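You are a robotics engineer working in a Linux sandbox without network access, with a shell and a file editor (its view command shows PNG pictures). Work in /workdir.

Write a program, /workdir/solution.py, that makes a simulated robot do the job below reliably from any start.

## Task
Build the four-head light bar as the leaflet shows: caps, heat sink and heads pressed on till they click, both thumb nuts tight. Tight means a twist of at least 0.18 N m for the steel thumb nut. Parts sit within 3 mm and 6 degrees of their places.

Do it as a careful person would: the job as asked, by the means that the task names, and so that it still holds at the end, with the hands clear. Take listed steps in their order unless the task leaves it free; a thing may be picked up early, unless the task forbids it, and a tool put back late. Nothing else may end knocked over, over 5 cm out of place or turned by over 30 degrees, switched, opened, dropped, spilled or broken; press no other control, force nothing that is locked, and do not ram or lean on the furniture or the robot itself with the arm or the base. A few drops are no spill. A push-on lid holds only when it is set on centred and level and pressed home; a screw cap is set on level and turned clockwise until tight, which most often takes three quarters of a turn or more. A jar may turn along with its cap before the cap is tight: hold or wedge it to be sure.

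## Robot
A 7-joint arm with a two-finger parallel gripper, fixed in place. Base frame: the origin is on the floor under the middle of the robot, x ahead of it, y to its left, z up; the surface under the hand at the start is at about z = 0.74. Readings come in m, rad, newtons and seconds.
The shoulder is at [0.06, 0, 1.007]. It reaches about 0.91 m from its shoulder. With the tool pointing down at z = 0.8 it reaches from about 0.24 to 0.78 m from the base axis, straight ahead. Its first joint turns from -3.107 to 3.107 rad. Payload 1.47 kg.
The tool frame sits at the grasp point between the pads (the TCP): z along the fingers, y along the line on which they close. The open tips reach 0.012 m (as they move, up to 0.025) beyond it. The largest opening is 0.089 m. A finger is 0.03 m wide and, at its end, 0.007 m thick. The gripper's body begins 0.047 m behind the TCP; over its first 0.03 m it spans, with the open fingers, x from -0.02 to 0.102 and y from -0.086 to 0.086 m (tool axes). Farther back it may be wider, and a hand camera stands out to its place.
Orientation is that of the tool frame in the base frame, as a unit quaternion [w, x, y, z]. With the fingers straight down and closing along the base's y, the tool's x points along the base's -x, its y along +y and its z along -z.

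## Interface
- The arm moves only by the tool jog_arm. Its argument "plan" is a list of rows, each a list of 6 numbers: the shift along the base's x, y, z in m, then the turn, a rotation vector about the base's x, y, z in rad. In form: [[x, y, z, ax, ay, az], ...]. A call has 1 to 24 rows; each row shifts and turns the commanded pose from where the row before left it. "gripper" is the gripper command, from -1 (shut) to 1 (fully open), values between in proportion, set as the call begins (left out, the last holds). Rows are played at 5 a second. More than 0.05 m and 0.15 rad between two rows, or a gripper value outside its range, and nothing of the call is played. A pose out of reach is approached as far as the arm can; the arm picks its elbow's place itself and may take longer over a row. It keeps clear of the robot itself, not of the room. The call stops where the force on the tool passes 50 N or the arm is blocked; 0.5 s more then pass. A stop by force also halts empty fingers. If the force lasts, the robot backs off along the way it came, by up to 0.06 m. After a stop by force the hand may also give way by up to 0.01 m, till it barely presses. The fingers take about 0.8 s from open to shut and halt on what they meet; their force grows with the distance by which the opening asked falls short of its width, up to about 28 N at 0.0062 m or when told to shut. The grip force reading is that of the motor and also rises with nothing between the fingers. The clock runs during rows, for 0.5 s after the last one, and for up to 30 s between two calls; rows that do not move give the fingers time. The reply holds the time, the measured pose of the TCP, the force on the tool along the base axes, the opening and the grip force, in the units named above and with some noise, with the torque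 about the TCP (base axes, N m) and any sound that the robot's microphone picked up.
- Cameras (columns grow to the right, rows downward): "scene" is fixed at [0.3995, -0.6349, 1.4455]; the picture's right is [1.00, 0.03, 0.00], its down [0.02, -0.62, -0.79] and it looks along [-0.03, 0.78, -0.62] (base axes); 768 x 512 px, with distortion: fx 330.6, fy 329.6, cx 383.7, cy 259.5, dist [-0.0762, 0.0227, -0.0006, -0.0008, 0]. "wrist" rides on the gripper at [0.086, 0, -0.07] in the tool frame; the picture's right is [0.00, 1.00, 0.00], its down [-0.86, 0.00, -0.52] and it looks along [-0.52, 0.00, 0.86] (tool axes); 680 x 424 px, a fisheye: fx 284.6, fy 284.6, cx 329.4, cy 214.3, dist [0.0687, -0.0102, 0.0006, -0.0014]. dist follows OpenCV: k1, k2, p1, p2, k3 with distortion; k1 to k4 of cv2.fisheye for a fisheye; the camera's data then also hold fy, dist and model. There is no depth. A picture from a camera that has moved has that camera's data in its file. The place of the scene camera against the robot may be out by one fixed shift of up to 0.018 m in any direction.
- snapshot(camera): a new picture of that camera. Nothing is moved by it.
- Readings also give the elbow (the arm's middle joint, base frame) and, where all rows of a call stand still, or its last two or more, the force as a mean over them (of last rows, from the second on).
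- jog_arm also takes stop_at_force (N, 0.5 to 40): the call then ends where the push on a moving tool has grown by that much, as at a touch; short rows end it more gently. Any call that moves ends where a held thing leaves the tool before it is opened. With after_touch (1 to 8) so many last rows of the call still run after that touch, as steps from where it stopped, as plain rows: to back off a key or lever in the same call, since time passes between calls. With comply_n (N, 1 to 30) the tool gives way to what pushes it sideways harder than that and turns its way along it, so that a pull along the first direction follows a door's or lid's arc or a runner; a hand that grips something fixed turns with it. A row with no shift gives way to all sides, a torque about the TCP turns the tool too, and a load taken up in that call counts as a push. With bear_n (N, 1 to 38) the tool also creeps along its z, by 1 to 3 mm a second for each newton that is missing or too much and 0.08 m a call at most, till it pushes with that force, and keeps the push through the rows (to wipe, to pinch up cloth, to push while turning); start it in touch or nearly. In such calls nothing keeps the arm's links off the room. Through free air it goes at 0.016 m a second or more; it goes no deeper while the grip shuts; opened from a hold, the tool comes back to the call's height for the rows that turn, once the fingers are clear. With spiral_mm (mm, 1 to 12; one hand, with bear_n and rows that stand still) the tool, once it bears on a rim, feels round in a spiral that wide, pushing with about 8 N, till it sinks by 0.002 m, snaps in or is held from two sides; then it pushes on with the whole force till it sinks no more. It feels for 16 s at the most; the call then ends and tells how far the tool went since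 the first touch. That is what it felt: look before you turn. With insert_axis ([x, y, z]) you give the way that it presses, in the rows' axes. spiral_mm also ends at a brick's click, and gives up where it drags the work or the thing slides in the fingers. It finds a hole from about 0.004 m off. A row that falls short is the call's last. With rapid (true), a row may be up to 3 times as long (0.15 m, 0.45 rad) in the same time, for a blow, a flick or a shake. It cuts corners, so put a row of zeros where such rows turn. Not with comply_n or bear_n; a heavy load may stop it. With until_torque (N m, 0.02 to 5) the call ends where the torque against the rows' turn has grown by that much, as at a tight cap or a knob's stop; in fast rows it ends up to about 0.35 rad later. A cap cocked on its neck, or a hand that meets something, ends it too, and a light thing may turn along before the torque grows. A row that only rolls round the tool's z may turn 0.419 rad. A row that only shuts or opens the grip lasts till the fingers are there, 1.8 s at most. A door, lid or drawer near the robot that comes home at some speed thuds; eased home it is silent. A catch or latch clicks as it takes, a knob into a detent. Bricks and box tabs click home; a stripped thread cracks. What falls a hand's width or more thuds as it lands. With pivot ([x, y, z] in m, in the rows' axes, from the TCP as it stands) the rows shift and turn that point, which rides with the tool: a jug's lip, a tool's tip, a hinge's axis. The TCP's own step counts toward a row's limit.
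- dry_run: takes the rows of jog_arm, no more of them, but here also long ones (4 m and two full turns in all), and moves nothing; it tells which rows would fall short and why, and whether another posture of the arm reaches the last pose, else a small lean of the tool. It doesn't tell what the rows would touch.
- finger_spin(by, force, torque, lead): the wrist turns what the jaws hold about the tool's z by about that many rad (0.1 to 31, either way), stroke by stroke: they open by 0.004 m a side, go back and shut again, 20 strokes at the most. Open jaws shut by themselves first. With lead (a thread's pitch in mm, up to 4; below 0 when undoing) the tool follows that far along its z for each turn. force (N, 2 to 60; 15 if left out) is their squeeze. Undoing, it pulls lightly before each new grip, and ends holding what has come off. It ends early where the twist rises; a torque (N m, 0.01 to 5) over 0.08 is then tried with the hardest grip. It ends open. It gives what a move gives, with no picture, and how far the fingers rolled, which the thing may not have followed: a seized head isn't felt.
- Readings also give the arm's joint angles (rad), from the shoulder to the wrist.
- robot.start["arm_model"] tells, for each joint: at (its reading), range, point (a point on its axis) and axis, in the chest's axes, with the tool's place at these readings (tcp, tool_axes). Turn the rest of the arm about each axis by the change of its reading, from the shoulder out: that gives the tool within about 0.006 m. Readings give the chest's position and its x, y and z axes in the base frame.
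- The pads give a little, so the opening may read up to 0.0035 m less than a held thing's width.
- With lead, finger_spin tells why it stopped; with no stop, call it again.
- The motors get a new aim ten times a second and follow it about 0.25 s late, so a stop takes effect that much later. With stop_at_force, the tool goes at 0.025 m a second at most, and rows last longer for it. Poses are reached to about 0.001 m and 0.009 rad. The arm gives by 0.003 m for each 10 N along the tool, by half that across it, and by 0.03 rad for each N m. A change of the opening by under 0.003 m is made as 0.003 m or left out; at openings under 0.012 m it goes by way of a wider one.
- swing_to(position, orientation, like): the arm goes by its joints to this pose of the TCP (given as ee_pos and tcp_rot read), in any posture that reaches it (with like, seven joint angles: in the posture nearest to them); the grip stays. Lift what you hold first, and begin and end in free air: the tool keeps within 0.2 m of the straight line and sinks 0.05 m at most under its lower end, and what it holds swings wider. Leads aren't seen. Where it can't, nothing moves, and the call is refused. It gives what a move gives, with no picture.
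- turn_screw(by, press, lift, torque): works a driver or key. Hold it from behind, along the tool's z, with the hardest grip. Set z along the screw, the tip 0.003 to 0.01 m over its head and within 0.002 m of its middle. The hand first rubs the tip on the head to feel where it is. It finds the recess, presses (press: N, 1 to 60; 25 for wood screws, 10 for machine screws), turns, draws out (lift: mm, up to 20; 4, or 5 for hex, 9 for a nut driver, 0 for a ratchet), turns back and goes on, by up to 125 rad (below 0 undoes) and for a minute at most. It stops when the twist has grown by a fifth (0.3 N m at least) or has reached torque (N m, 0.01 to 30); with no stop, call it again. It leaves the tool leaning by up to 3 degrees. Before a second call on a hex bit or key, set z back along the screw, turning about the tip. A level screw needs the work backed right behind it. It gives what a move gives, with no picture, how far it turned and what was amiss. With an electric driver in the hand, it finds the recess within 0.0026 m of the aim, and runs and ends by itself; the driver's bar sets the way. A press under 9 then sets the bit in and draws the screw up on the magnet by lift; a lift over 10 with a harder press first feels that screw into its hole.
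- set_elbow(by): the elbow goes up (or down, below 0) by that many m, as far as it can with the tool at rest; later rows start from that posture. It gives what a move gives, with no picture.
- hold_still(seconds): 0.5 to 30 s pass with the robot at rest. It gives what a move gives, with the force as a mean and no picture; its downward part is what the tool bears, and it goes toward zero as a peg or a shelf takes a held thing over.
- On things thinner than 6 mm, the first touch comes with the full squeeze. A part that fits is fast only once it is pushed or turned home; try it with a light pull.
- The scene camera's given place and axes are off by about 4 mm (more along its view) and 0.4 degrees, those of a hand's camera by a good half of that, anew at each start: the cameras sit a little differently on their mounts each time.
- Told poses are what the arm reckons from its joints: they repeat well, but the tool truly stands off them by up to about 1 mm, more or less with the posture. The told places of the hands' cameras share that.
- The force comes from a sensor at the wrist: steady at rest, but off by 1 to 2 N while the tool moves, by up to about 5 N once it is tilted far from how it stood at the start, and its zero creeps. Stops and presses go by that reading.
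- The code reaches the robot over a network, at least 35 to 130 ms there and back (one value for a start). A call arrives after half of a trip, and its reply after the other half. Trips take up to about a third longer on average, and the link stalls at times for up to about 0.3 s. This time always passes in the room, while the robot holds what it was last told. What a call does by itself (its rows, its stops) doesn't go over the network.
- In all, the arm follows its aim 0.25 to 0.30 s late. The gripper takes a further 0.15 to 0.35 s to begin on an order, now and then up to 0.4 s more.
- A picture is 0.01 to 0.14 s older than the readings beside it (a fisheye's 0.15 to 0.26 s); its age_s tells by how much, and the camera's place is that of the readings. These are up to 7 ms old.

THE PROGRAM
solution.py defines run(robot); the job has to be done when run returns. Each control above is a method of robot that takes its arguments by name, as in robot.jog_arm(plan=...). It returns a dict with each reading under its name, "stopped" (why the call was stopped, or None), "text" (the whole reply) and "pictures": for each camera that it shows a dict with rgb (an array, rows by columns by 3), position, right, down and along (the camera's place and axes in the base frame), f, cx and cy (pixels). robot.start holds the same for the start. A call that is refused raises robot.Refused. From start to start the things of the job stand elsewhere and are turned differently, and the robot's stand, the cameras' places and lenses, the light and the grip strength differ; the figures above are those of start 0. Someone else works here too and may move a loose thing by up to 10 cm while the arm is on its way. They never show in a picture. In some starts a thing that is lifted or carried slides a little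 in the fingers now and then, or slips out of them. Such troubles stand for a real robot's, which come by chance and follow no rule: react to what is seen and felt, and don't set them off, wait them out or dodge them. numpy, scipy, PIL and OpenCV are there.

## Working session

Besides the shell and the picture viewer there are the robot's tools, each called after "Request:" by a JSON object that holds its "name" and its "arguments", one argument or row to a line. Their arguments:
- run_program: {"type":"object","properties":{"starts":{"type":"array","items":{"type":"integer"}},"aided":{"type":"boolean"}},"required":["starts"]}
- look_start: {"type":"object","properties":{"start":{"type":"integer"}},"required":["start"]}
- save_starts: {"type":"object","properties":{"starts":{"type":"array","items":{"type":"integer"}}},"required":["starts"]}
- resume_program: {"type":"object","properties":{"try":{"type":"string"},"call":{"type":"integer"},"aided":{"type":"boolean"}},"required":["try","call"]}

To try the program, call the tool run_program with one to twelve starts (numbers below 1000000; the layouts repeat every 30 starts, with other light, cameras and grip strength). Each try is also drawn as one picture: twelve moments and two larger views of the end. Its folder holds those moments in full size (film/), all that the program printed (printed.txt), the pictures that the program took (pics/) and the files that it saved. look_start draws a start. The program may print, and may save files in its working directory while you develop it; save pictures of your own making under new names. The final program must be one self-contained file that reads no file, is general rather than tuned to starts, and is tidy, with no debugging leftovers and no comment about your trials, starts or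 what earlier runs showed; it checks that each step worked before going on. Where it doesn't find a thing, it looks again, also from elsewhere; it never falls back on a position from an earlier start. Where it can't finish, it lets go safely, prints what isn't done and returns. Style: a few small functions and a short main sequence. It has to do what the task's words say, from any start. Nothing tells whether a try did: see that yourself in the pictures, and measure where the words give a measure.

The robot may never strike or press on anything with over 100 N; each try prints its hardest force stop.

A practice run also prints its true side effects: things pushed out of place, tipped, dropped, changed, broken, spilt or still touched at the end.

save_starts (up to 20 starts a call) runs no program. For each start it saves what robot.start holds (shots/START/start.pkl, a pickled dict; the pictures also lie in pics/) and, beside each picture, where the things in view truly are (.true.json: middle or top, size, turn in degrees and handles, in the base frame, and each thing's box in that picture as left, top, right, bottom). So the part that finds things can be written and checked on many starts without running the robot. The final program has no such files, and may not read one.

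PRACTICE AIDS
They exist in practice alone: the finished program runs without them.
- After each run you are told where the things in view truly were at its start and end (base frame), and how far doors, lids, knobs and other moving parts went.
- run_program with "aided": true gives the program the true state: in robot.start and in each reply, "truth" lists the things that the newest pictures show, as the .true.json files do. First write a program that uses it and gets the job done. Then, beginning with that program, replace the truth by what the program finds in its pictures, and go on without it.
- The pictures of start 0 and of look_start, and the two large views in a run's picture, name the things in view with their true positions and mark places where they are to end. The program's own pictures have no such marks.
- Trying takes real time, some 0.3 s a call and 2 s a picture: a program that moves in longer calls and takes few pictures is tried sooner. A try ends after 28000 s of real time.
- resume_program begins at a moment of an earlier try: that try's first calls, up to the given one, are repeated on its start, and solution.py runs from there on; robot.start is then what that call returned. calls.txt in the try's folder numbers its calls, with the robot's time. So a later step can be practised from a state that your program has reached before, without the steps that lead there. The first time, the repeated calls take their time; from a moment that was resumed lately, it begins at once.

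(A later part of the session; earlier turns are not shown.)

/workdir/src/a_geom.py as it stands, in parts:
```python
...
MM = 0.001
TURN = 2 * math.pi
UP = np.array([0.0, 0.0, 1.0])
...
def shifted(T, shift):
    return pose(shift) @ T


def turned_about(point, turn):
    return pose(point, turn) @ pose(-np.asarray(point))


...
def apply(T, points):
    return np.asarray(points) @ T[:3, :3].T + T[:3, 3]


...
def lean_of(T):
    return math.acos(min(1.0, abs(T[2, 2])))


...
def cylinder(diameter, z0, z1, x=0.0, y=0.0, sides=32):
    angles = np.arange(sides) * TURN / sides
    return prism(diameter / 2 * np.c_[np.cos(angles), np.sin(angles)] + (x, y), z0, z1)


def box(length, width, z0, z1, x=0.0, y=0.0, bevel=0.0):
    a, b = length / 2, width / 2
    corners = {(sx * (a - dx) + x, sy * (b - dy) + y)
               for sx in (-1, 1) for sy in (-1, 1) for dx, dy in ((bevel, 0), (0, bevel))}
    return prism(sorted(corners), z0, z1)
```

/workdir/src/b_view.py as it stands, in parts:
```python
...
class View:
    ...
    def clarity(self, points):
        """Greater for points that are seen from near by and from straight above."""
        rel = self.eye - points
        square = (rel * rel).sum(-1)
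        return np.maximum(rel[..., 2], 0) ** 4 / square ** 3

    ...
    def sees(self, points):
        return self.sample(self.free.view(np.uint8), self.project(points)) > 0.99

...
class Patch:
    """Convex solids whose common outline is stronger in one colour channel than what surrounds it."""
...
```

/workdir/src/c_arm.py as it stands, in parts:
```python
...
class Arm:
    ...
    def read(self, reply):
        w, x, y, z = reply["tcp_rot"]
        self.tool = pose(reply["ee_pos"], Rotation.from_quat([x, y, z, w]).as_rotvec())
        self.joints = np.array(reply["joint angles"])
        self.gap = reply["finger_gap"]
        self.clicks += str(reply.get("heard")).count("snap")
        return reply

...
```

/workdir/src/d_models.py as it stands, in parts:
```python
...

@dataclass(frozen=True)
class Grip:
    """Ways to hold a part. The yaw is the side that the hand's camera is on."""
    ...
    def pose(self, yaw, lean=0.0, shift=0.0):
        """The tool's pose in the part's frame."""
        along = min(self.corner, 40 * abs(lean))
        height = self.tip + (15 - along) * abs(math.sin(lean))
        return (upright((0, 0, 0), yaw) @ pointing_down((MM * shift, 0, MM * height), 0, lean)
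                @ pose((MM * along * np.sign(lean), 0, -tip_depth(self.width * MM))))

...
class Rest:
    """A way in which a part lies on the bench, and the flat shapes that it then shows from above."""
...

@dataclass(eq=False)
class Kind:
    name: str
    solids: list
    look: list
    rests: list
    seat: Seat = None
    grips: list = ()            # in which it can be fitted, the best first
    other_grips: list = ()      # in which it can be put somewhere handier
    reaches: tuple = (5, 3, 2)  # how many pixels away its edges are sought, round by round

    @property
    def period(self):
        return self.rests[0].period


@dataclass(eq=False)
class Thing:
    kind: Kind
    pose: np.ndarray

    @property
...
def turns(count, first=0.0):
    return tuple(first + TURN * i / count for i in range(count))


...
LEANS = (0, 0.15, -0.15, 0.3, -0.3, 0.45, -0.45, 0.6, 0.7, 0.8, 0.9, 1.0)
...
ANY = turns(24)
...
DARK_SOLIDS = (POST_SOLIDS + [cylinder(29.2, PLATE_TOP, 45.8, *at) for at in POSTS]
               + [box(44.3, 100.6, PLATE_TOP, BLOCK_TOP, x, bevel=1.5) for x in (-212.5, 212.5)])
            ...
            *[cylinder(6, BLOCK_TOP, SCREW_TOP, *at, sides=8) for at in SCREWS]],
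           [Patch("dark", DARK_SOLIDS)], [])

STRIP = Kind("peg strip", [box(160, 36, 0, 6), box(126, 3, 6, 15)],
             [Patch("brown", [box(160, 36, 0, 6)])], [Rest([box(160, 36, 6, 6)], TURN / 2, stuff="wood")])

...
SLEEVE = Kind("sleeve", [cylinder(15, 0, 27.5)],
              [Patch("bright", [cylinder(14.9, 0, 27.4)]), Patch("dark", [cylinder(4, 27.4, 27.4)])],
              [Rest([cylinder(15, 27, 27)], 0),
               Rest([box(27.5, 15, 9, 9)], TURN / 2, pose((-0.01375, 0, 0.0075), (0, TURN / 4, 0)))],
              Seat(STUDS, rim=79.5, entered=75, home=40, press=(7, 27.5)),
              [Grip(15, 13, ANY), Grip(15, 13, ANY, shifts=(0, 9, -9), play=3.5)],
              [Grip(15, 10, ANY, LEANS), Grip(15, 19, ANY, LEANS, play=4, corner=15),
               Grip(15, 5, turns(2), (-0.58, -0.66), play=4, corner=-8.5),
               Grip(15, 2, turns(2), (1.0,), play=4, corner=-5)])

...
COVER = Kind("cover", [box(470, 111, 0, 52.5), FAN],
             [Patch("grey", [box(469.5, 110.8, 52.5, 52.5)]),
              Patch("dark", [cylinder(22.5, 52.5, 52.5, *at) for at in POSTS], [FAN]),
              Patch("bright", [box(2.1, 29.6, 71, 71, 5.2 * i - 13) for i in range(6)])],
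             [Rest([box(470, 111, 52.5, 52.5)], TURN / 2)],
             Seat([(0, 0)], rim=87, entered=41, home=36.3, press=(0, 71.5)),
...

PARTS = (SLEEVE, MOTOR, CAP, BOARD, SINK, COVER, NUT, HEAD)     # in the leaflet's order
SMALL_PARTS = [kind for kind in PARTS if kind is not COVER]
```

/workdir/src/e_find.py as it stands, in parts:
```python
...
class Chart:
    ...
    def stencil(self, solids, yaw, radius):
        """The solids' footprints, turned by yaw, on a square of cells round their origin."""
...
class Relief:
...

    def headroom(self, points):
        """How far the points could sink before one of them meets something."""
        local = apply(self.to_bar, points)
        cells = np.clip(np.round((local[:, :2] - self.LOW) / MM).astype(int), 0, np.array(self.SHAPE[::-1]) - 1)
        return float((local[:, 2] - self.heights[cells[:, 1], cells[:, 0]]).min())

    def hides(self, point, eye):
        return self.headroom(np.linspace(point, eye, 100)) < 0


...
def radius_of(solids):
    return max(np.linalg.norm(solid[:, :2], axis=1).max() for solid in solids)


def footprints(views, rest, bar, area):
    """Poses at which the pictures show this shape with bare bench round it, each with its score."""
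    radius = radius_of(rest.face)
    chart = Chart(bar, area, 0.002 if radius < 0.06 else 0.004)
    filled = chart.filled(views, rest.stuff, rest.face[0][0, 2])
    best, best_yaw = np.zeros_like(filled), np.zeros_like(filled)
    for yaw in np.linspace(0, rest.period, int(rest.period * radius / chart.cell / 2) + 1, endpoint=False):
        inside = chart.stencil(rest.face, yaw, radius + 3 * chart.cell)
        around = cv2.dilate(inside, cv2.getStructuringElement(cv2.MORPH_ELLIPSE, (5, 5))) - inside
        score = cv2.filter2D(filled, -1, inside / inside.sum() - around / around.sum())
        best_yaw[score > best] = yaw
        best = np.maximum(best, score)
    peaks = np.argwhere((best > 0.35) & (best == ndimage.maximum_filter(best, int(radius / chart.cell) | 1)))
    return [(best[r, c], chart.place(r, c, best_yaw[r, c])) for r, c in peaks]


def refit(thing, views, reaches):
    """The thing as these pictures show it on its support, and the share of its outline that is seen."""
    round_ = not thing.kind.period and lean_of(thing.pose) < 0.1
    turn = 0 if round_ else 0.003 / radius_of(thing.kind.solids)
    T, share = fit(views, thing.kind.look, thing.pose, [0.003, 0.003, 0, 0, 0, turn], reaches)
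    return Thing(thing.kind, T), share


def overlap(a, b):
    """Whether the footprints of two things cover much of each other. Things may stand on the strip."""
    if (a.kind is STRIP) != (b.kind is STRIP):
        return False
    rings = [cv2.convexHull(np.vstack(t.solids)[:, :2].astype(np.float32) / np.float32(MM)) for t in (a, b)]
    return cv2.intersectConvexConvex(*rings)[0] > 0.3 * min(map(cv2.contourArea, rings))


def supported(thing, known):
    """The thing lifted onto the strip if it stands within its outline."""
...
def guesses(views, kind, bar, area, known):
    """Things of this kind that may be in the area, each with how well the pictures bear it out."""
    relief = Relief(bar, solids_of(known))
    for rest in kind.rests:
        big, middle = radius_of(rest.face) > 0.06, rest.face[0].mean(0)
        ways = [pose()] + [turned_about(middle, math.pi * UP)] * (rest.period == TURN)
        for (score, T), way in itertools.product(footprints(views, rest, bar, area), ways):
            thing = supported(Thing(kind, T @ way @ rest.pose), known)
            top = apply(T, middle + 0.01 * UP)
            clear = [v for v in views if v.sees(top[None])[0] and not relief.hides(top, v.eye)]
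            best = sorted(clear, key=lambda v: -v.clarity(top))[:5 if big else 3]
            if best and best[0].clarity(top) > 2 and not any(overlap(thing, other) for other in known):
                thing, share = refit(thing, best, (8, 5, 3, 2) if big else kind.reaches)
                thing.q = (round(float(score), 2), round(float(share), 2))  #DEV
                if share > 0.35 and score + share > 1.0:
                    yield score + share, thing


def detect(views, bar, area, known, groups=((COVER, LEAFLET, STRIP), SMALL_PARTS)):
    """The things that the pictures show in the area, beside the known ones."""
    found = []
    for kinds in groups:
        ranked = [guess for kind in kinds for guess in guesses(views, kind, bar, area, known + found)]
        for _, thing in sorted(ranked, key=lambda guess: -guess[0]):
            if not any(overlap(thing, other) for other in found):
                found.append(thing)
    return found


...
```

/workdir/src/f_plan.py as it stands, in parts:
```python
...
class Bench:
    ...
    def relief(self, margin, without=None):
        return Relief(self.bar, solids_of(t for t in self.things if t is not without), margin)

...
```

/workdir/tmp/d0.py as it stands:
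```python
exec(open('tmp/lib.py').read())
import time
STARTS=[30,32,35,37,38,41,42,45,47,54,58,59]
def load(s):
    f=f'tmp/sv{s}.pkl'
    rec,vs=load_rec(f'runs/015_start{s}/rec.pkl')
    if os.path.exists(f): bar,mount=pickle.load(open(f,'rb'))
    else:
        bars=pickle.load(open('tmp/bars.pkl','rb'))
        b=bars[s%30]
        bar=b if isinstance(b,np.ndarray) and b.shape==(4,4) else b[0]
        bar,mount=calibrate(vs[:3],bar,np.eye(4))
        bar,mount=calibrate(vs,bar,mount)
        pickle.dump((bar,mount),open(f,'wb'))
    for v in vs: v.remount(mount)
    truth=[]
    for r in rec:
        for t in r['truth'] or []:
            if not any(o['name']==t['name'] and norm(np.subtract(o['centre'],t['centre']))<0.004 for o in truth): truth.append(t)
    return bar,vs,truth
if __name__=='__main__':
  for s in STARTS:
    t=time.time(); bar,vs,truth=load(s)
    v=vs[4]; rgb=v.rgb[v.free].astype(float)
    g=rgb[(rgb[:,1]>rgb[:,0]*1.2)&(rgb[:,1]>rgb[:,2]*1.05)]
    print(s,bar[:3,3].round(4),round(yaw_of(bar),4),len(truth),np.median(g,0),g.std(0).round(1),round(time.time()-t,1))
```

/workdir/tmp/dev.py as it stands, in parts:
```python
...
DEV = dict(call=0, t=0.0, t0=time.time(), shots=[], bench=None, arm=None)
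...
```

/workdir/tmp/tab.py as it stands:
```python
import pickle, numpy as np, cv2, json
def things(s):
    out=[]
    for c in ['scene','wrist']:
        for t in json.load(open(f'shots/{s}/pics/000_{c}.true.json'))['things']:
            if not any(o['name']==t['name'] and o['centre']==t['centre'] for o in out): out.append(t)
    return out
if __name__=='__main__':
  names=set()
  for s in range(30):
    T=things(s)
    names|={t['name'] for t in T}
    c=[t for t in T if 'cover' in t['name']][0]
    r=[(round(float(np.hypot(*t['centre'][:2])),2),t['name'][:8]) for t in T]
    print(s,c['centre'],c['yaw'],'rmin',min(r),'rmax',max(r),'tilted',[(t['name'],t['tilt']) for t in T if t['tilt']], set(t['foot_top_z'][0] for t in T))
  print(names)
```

View /workdir/tmp/l.png

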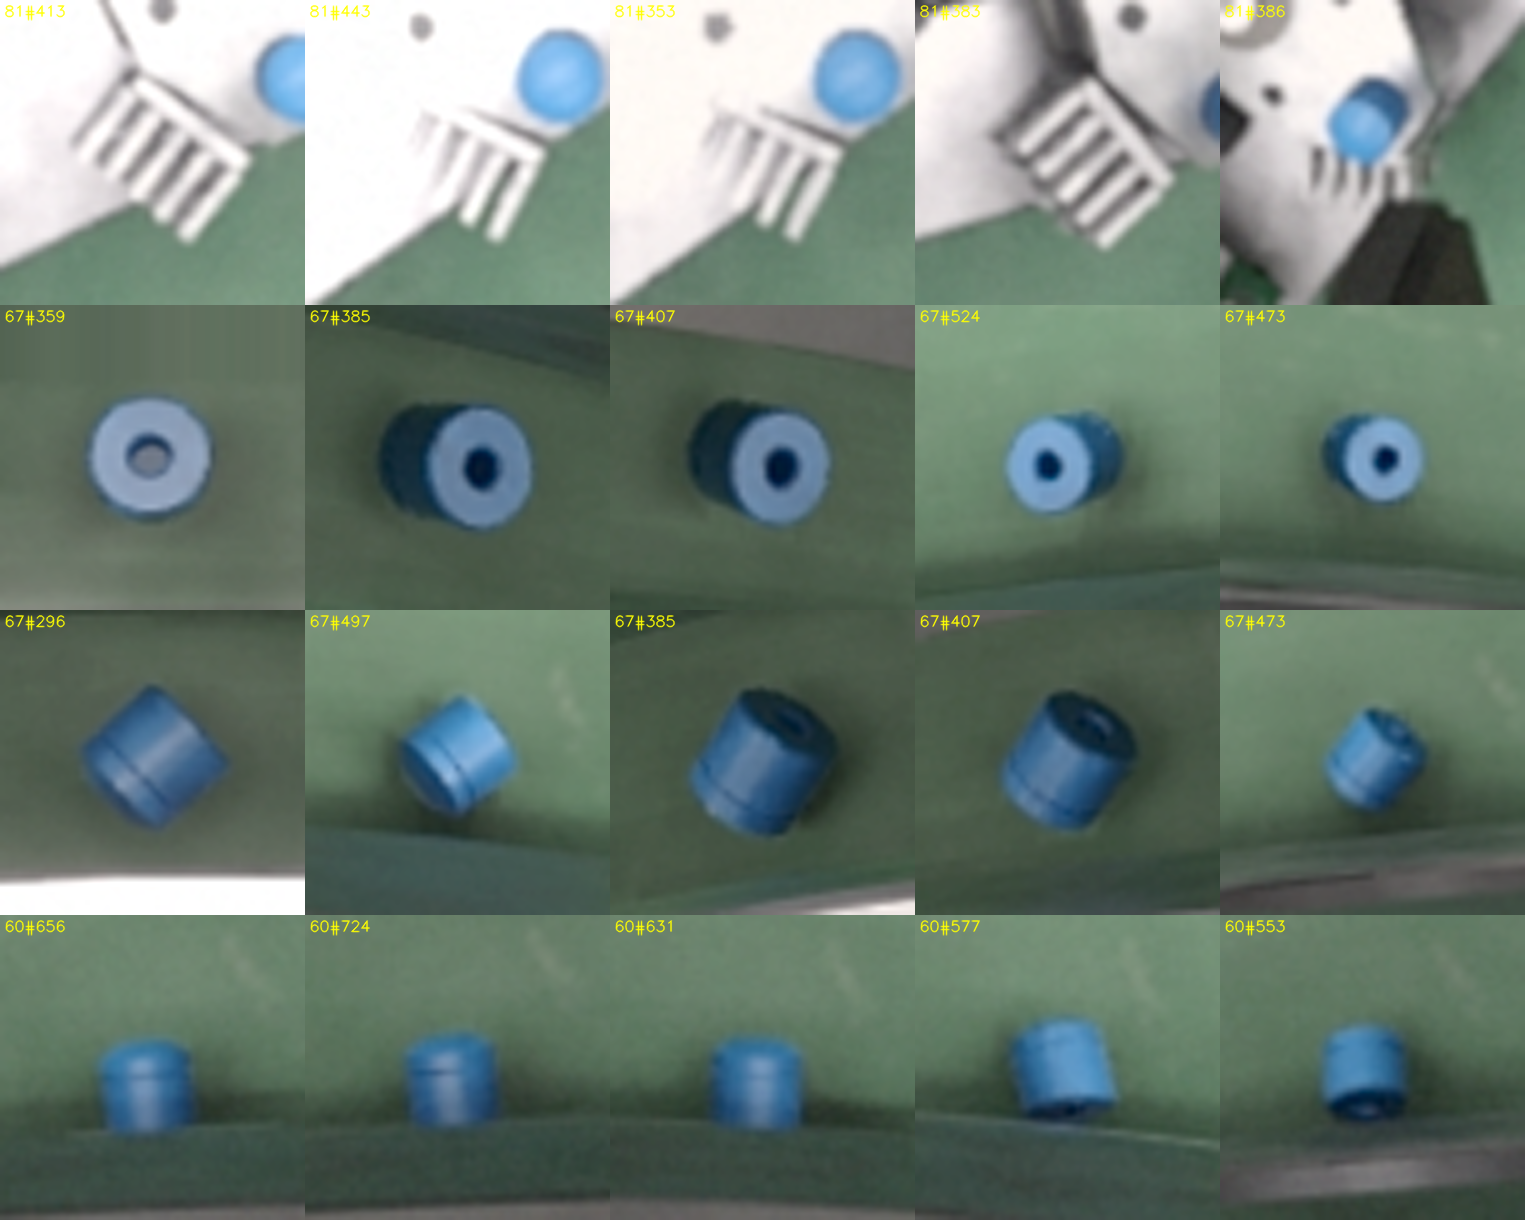

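View /workdir/runs/016_start62/film.png

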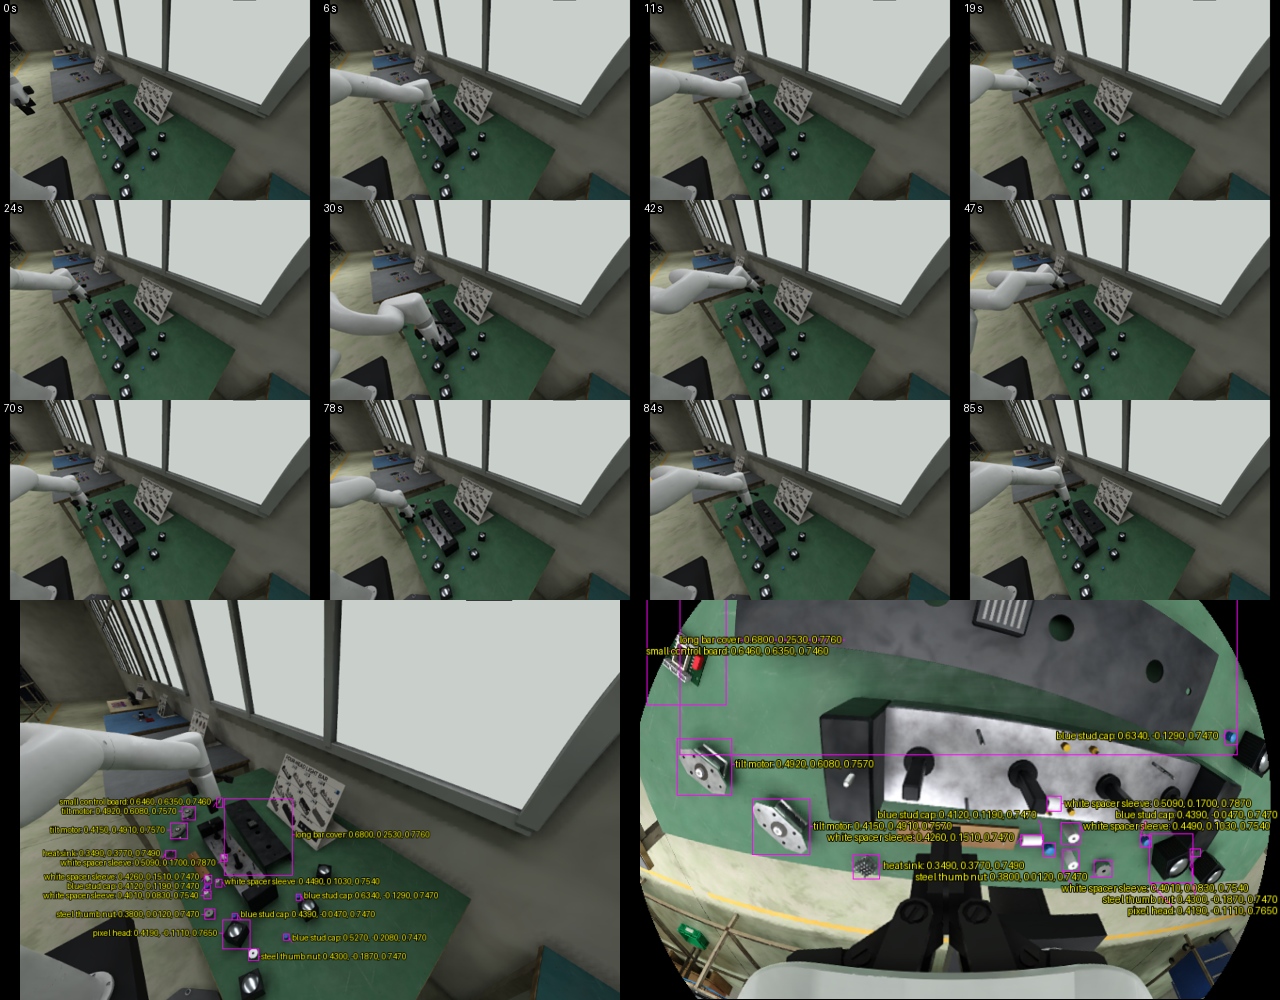

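```bash
cd /workdir && cp -r src tmp/src_v1 && python - <<'E'
import re
p='src/d_models.py'; s=open(p).read()
# Rest merges into Kind
a=s.index('@dataclass\nclass Rest:'); b=s.index('@dataclass\nclass Seat:')
s=s[:a]+s[b:]
a=s.index('@dataclass(eq=False)\nclass Kind:'); b=s.index('@dataclass(eq=False)\nclass Thing:')
s=s[:a]+'''@dataclass(eq=False)
class Kind:
    """A sort of thing, in one of the ways in which it can lie."""
    name: str
    solids: list
    look: list
    face: list = ()             # the flat shapes that it shows from above
    period: float = 0.0         # the turn after which it looks the same; 0 if it is round
    seat: Seat = None
    grips: list = ()            # in which it can be fitted or, if it is tipped, turned up
    other_grips: list = ()      # in which it can be put somewhere handier
    reaches: tuple = (5, 3, 2)  # how many pixels away its edges are sought, round by round
    stuff: str = "part"
    upright: "Kind" = None      # what it is when it isn't tipped

    @property
    def part(self):
        return self.upright or self


'''+s[b:]
s=s.replace('[Patch("dark", DARK_SOLIDS)], [])','[Patch("dark", DARK_SOLIDS)])')
s=s.replace('[Rest([box(160, 36, 6, 6)], TURN / 2, stuff="wood")])','[box(160, 36, 6, 6)], TURN / 2, stuff="wood")')
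s=s.replace('''[Rest([cylinder(15, 27, 27)], 0),
               Rest([box(27.5, 15, 9, 9)], TURN / 2, pose((-0.01375, 0, 0.0075), (0, TURN / 4, 0)))],''','[cylinder(15, 27, 27)], 0,')
s=re.sub(r'\[Rest\((\[.*\]), ([^()]*)\)\]',r'\1, \2',s)
s=s.replace('''Grip(15, 19, ANY, LEANS, play=4, corner=15),
               Grip(15, 5, turns(2), (-0.58, -0.66), play=4, corner=-8.5),
               Grip(15, 2, turns(2), (1.0,), play=4, corner=-5)])''','Grip(15, 19, ANY, LEANS, play=4, corner=15)])')
s=s.replace('''PARTS = (SLEEVE''','''
def tipped(kind, angle, period, grips, other_grips):
    """A part that has fallen over by this angle, with its top toward x."""
    T = pose(turn=(0, angle, 0))
    points = apply(T, np.vstack(kind.solids))
    low, high = points.min(0), points.max(0)
    T = shifted(T, (-(low[0] + high[0]) / 2, 0, -low[2]))
    solids = [apply(T, solid) for solid in kind.solids]
    look = [Patch(patch.channel, [apply(T, solid) for solid in patch.solids]) for patch in kind.look[:1]]
    face = [solid * (1, 1, 0) + 0.6 * (high[2] - low[2]) * UP for solid in solids]
    return Kind(kind.name, solids, look, face, period, None, grips, other_grips, upright=kind)


TIPPED = [
    tipped(SLEEVE, TURN / 4, TURN / 2,
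           [Grip(15, 1.5, turns(2), (-0.25,), (9,), play=4, corner=0)],
           [Grip(15, 2, turns(2), LEANS, (0, 10, -10), play=4), Grip(27.5, 2, turns(2, TURN / 4), LEANS, (0, 10, -10), play=4)]),
]
PARTS = (SLEEVE''')
s=s.replace("SMALL_PARTS = [kind for kind in PARTS if kind is not COVER]","SMALL_PARTS = [kind for kind in PARTS if kind is not COVER] + TIPPED")
open(p,'w').write(s)

p='src/e_find.py'; s=open(p).read()
s=s.replace('def footprints(views, rest, bar, area):','def footprints(views, kind, bar, area):').replace('''radius = radius_of(rest.face)
    chart''','''radius = radius_of(kind.face)
    chart''').replace('rest.stuff, rest.face[0]','kind.stuff, kind.face[0]').replace('rest.period, int(rest.period','kind.period, int(kind.period').replace('chart.stencil(rest.face','chart.stencil(kind.face')
s=s.replace('''    round_ = not thing.kind.period and lean_of(thing.pose) < 0.1
    turn = 0 if round_ else 0.003 / radius_of(thing.kind.solids)
''','''    turn = 0.003 / radius_of(thing.kind.solids) if thing.kind.period else 0
''')
a=s.index('    for rest in kind.rests:'); b=s.index('def detect(')
s=s[:a]+'''    big, middle = radius_of(kind.face) > 0.06, kind.face[0].mean(0)
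    ways = [pose()] + [turned_about(middle, math.pi * UP)] * (kind.period == TURN)
    for (score, T), way in itertools.product(footprints(views, kind, bar, area), ways):
        thing = supported(Thing(kind, T @ way), known)
        top = apply(T, middle + 0.01 * UP)
        clear = [v for v in views if v.sees(top[None])[0] and not relief.hides(top, v.eye)]
        best = sorted(clear, key=lambda v: -v.clarity(top))[:5 if big else 3]
        if best and best[0].clarity(top) > 2 and not any(overlap(thing, other) for other in known):
            thing, share = refit(thing, best, (8, 5, 3, 2) if big else kind.reaches)
            thing.q = (round(float(score), 2), round(float(share), 2))  #DEV
            if share > 0.35 and score + share > 1.0:
                yield score + share, thing


'''+s[b:]
s=s.replace('''    def headroom(self, points):
        """How far the points could sink before one of them meets something."""
        local = apply(self.to_bar, points)
        cells = np.clip(np.round((local[:, :2] - self.LOW) / MM).astype(int), 0, np.array(self.SHAPE[::-1]) - 1)
        return float((local[:, 2] - self.heights[cells[:, 1], cells[:, 0]]).min())
''','''    def gaps(self, points):
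        """How far each point could sink before it meets something."""
        local = apply(self.to_bar, points)
        cells = np.clip(np.round((local[:, :2] - self.LOW) / MM).astype(int), 0, np.array(self.SHAPE[::-1]) - 1)
        return local[:, 2] - self.heights[cells[:, 1], cells[:, 0]]

    def headroom(self, points):
        return float(self.gaps(points).min())
''')
open(p,'w').write(s)
E
sed -n 95,215p src/d_models.py; cat tmp/p1.py tmp/d6.py
```

```text
ANY = turns(24)

POST_SOLIDS = [box(13.2, 13.2, PLATE_TOP, POST_TOP, *at, bevel=1) for at in POSTS]
DARK_SOLIDS = (POST_SOLIDS + [cylinder(29.2, PLATE_TOP, 45.8, *at) for at in POSTS]
               + [box(44.3, 100.6, PLATE_TOP, BLOCK_TOP, x, bevel=1.5) for x in (-212.5, 212.5)])
FLANGE = [(sx * x, sy * y) for x, y in ((46, 8), (26, 22)) for sx in (-1, 1) for sy in (-1, 1)]
CONNECTORS = [box(8, 56, 1.6, 12.3, x) for x in (-21, 21)]
RED_BLOCK = box(18, 8, 1.6, 11.4, -8, 36)
CAPACITORS = box(22, 9, 1.6, 12, 9.5, -35)
FAN = box(38, 38, 52.5, 71.5)

BAR = Kind("bar",
           [box(470, 102, 0, PLATE_TOP), *DARK_SOLIDS,
            *[cylinder(3.5, PLATE_TOP, STUD_TOP, *at, sides=6) for at in STUDS],
            *[cylinder(6, BLOCK_TOP, SCREW_TOP, *at, sides=8) for at in SCREWS]],
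           [Patch("dark", DARK_SOLIDS)])

STRIP = Kind("peg strip", [box(160, 36, 0, 6), box(126, 3, 6, 15)],
             [Patch("brown", [box(160, 36, 0, 6)])], [box(160, 36, 6, 6)], TURN / 2, stuff="wood")

LEAFLET = Kind("leaflet", [box(420, 200 - 10 * i, 0, 22 + 17.3 * i, y=100 + 5 * i) for i in range(15)],
               [Patch("bright", [np.vstack([box(420, 0, 4.5, 4.5), box(420, 0, 261.7, 261.7, y=148.5)])])],
               [box(420, 140, 4, 4, y=70)], TURN)

SLEEVE = Kind("sleeve", [cylinder(15, 0, 27.5)],
              [Patch("bright", [cylinder(14.9, 0, 27.4)]), Patch("dark", [cylinder(4, 27.4, 27.4)])],
              [cylinder(15, 27, 27)], 0,
              Seat(STUDS, rim=79.5, entered=75, home=40, press=(7, 27.5)),
              [Grip(15, 13, ANY), Grip(15, 13, ANY, shifts=(0, 9, -9), play=3.5)],
              [Grip(15, 10, ANY, LEANS), Grip(15, 19, ANY, LEANS, play=4, corner=15)])

MOTOR = Kind("motor", [box(42, 42, 0, 27.5), prism(FLANGE, 27.5, 30), cylinder(13, 30, 34.6)],
             [Patch("bright", [prism(FLANGE, 30, 30)]),
              Patch("dark", [cylinder(4.2, 30, 30, x) for x in (-37, 37)]
                    + [cylinder(5.3, 30.1, 30.1, x, y) for x in (-18, 18) for y in (-15, 15)])],
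             [prism(FLANGE, 30, 30)], TURN / 2,
             Seat(BAYS, rim=52, entered=47.5, home=40.2, press=(0, 34.6), yaw=TURN / 4),
             [Grip(44, 23, turns(2), play=6)],
             [Grip(44, 14, turns(2), LEANS), Grip(44, 14, turns(2), LEANS, skews=SKEWS, play=20),
              Grip(13, 29.5, ANY, LEANS, play=5, corner=15)])

CAP = Kind("cap", [cylinder(14, 0, 13.5)], [Patch("blue", [cylinder(13.7, 0, 11.9)])],
           [cylinder(14, 9, 9)], 0,
           Seat(STUDS, rim=79.5, entered=75, home=70, press=(0, 13.5), clicks=True),
           [Grip(14, 4, ANY), Grip(14, 4, ANY, shifts=(0, 9, -9), play=3.5)],
           [Grip(14, 2, ANY, LEANS, corner=14), Grip(14, 7, ANY, LEANS, play=3.5, corner=15)])

BOARD = Kind("board", [box(50, 88, 0, 1.6), box(30, 30, 1.6, 8), RED_BLOCK, CAPACITORS, *CONNECTORS],
             [Patch("red", [RED_BLOCK], weight=5),
              Patch("bright", CONNECTORS, [RED_BLOCK, CAPACITORS]),
              Patch("dark", [box(24.5, 24.5, 8, 8)], CONNECTORS),
              Patch("dark", [box(50, 87.6, 0, 1.6)], [RED_BLOCK, CAPACITORS, *CONNECTORS])],
             [box(50, 56, 8, 8), CAPACITORS], TURN,
             Seat([(0, 0)], rim=56, entered=49.3, home=47.7, press=(0, 8)),
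             [Grip(50, 3, (TURN / 4,), shifts=(-22,))],
             [Grip(50, 2.2, turns(2, TURN / 4), LEANS),
              Grip(50, 2.2, turns(2, TURN / 4), LEANS, skews=SKEWS, play=19),
              Grip(79.5, 2.8, turns(2), LEANS, play=4.5)])

SINK = Kind("heat sink", [box(24, 24, 0, 17.5)],
            [Patch("bright", [box(1.9, 1.9, 17.3, 17.3, 5.5 * i, 5.5 * j)
                              for i in range(-2, 3) for j in range(-2, 3)])],
            [box(24, 24, 8, 8)], TURN / 4,
            Seat([(0, 0)], rim=56.5, entered=54.5, home=52, press=(0, 17.5), clicks=True),
            [Grip(24, 10.5, turns(4)), Grip(24, 10.5, turns(4), shifts=(0, 8, -8), play=3.5)],
            [Grip(24, 2, turns(4), LEANS), Grip(24, 8, turns(4), LEANS, skews=SKEWS, play=9)], reaches=(3, 2, 2))

COVER = Kind("cover", [box(470, 111, 0, 52.5), FAN],
             [Patch("grey", [box(469.5, 110.8, 52.5, 52.5)]),
              Patch("dark", [cylinder(22.5, 52.5, 52.5, *at) for at in POSTS], [FAN]),
              Patch("bright", [box(2.1, 29.6, 71, 71, 5.2 * i - 13) for i in range(6)])],
             [box(470, 111, 52.5, 52.5)], TURN / 2,
             Seat([(0, 0)], rim=87, entered=41, home=36.3, press=(0, 71.5)),
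             [Grip(38, 55.5, turns(2, TURN / 4), (0, 0.1, 0.2, 0.3, 0.4, 0.5))])

NUT = Kind("thumb nut", [cylinder(26.5, 0, 14.7)],
           [Patch("bright", [cylinder(26.2, 14.7, 14.7)]), Patch("dark", [cylinder(6.1, 14.7, 14.7)])],
           [cylinder(26, 14.7, 14.7)], 0,
           Seat(SCREWS, rim=102.5, entered=98.5, home=96, press=(0, 14.7)),
           [Grip(25.5, 4, ANY), Grip(25.5, 4, ANY, shifts=(0, 8, -8), play=3.5)],
           [Grip(25.5, 2, ANY, LEANS, corner=14), Grip(25.5, 8, ANY, LEANS, play=3.5, corner=15)])

HEAD = Kind("head", [box(50, 50, 0, 44), cylinder(46, 44, 50)],
            [Patch("dark", [box(49.6, 49.6, 0, 43.5, bevel=1), cylinder(46, 43.5, 47.5)]),
             Patch("bright", [cylinder(39.4, 46.4, 46.4)])],
            [box(50, 50, 43, 43)], TURN / 4,
            Seat(POSTS, rim=105.5, entered=101, home=92.2, press=(38, 50), clicks=True),
            [Grip(50, 22, turns(4)), Grip(50, 22, turns(4), play=3.5)],
            [Grip(50, 18, turns(4), LEANS), Grip(50, 18, turns(4), LEANS, skews=SKEWS, play=18)])


def tipped(kind, angle, period, grips, other_grips):
    """A part that has fallen over by this angle, with its top toward x."""
    T = pose(turn=(0, angle, 0))
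    points = apply(T, np.vstack(kind.solids))
    low, high = points.min(0), points.max(0)
    T = shifted(T, (-(low[0] + high[0]) / 2, 0, -low[2]))
    solids = [apply(T, solid) for solid in kind.solids]
    look = [Patch(patch.channel, [apply(T, solid) for solid in patch.solids]) for patch in kind.look[:1]]
    face = [solid * (1, 1, 0) + 0.6 * (high[2] - low[2]) * UP for solid in solids]
    return Kind(kind.name, solids, look, face, period, None, grips, other_grips, upright=kind)


TIPPED = [
    tipped(SLEEVE, TURN / 4, TURN / 2,
           [Grip(15, 1.5, turns(2), (-0.25,), (9,), play=4, corner=0)],
           [Grip(15, 2, turns(2), LEANS, (0, 10, -10), play=4), Grip(27.5, 2, turns(2, TURN / 4), LEANS, (0, 10, -10), play=4)]),
]
PARTS = (SLEEVE, MOTOR, CAP, BOARD, SINK, COVER, NUT, HEAD)     # in the leaflet's order
SMALL_PARTS = [kind for kind in PARTS if kind is not COVER] + TIPPED


exec(open('tmp/d0.py').read().split("if __name__")[0])
exec(open('tmp/tab.py').read().split("if __name__")[0])
K={k.name:k for k in (*PARTS,STRIP,LEAFLET)}
class R: pass
def make(s):
    r=R(); r.start=pickle.load(open(f'shots/{s%30}/start.pkl','rb')); arm=Arm(r)
    if s>=30:
        bar,vs,_=load(s); b=Bench(arm,[Thing(BAR,bar)],[Thing(K[n],T) for n,T in pickle.load(open(f'tmp/found{s}.pkl','rb'))]); b.outline=bench_outline(vs,bar)
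    else:
        bar=pickle.load(open('tmp/bars.pkl','rb'))[s]; bar=bar if isinstance(bar,np.ndarray) else bar[0]; bar=upright((*bar[:2,3],0.74),yaw_of(bar))
        b=Bench(arm,[Thing(BAR,bar)],[Thing(STRIP,bar@pose((-.105,-.105,0))),Thing(LEAFLET,bar@pose((0,0.27,0)))])
        for t in things(s):
            k=[k for k in PARTS if k.name.split()[-1]==t['name'].split()[-1]][0]
            T=upright((*t['centre'][:2],max(0.74,t['foot_top_z'][0])),math.radians(t['yaw']))
            b.loose.append(Thing(k,T@k.rests[1].pose if t['tilt']>45 else T))
        b.outline=apply(bar,box(1300,690,0,0,y=110))[[0,1,3,2],:2].astype(np.float32)
    return b
for s in eval(sys.argv[1]):
    b=make(s); t0=time.time(); out=[]
    for kind in PARTS:
        for place in kind.seat.places:
            mine=[t for t in b.loose if t.kind is kind]
            if not mine: continue
            for _ in range(6):
                mine=[t for t in b.loose if t.kind is kind]
                g=fitting_grasp(b,mine)
                if g: break
                p=parking_grasp(b,mine)
                if not p: break
                T=parking(b,p); b.loose.remove(p.thing); b.loose.append(Thing(p.thing.kind,T))
                out.append(f"{p.thing.kind.name}>w{p.grip.width:.0f}{'s%.1f'%p.skew if p.skew else ''} r{apart(p.thing.middle,b.arm.shoulder):.2f} l{lean_of(p.pose):.2f} c{p.cost:.1f}")
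            if not g: out.append(f"FAIL {kind.name} {[(apply(inverse(b.bar),t.middle)*1e3).round().tolist() for t in mine]}"); b.loose.remove(mine[0]); continue
            if g.cost>0.9 or lean_of(g.pose)>0.01: out.append(f"{kind.name} c{g.cost:.1f} l{lean_of(g.pose):.1f}")
            b.loose.remove(g.thing); T=seat_pose(b.bar,g,place,kind.seat.home); b.fitted.append(Thing(kind,T))
            if b.arm.posture(shifted(T@g.tool,UP*(b.ceiling-T[2,3]))) is None: out.append(f'UNREACH {kind.name}')
    print(s,round(time.time()-t0,1),'; '.join(out))
exec(open('tmp/d0.py').read().split("if __name__")[0])
import collections
worst=collections.defaultdict(list)
for s in STARTS[:int(sys.argv[1])]:
    bar,vs,truth=load(s); t0=time.time()
    known=[Thing(BAR,bar)]
    t1=time.time()
    F=detect(vs,bar,AREA,known)
    c=collections.Counter(f.kind.name for f in F)
    want={k.name:len(k.seat.places) for k in PARTS}; want.update({'peg strip':1,'leaflet':1})
    err=[]
    for t in truth:
        m=[f for f in F if f.kind.name.split()[-1]==t['name'].split()[-1]]
        if not m: continue
        f=min(m,key=lambda f:apart(f.middle,t['centre'])); e=apart(f.middle,t['centre'])*1e3
        dy=math.degrees(wrap(yaw_of(f.pose)-math.radians(t['yaw']),f.kind.period)) if f.kind.period else 0
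        if e>2 or abs(dy)>2: err.append((f.kind.name,round(e,1),round(dy,1),f.q))
    for f in F: worst[f.kind.name].append(f.q)
    print(s,round(t1-t0,1),round(time.time()-t1,1),{k:c[k] for k in want if c[k]!=want[k]},err)
    pickle.dump([(f.kind.name,f.pose) for f in F],open(f'tmp/found{s}.pkl','wb'))
for k,v in worst.items(): print(k,sorted(v,key=sum)[:5])
```

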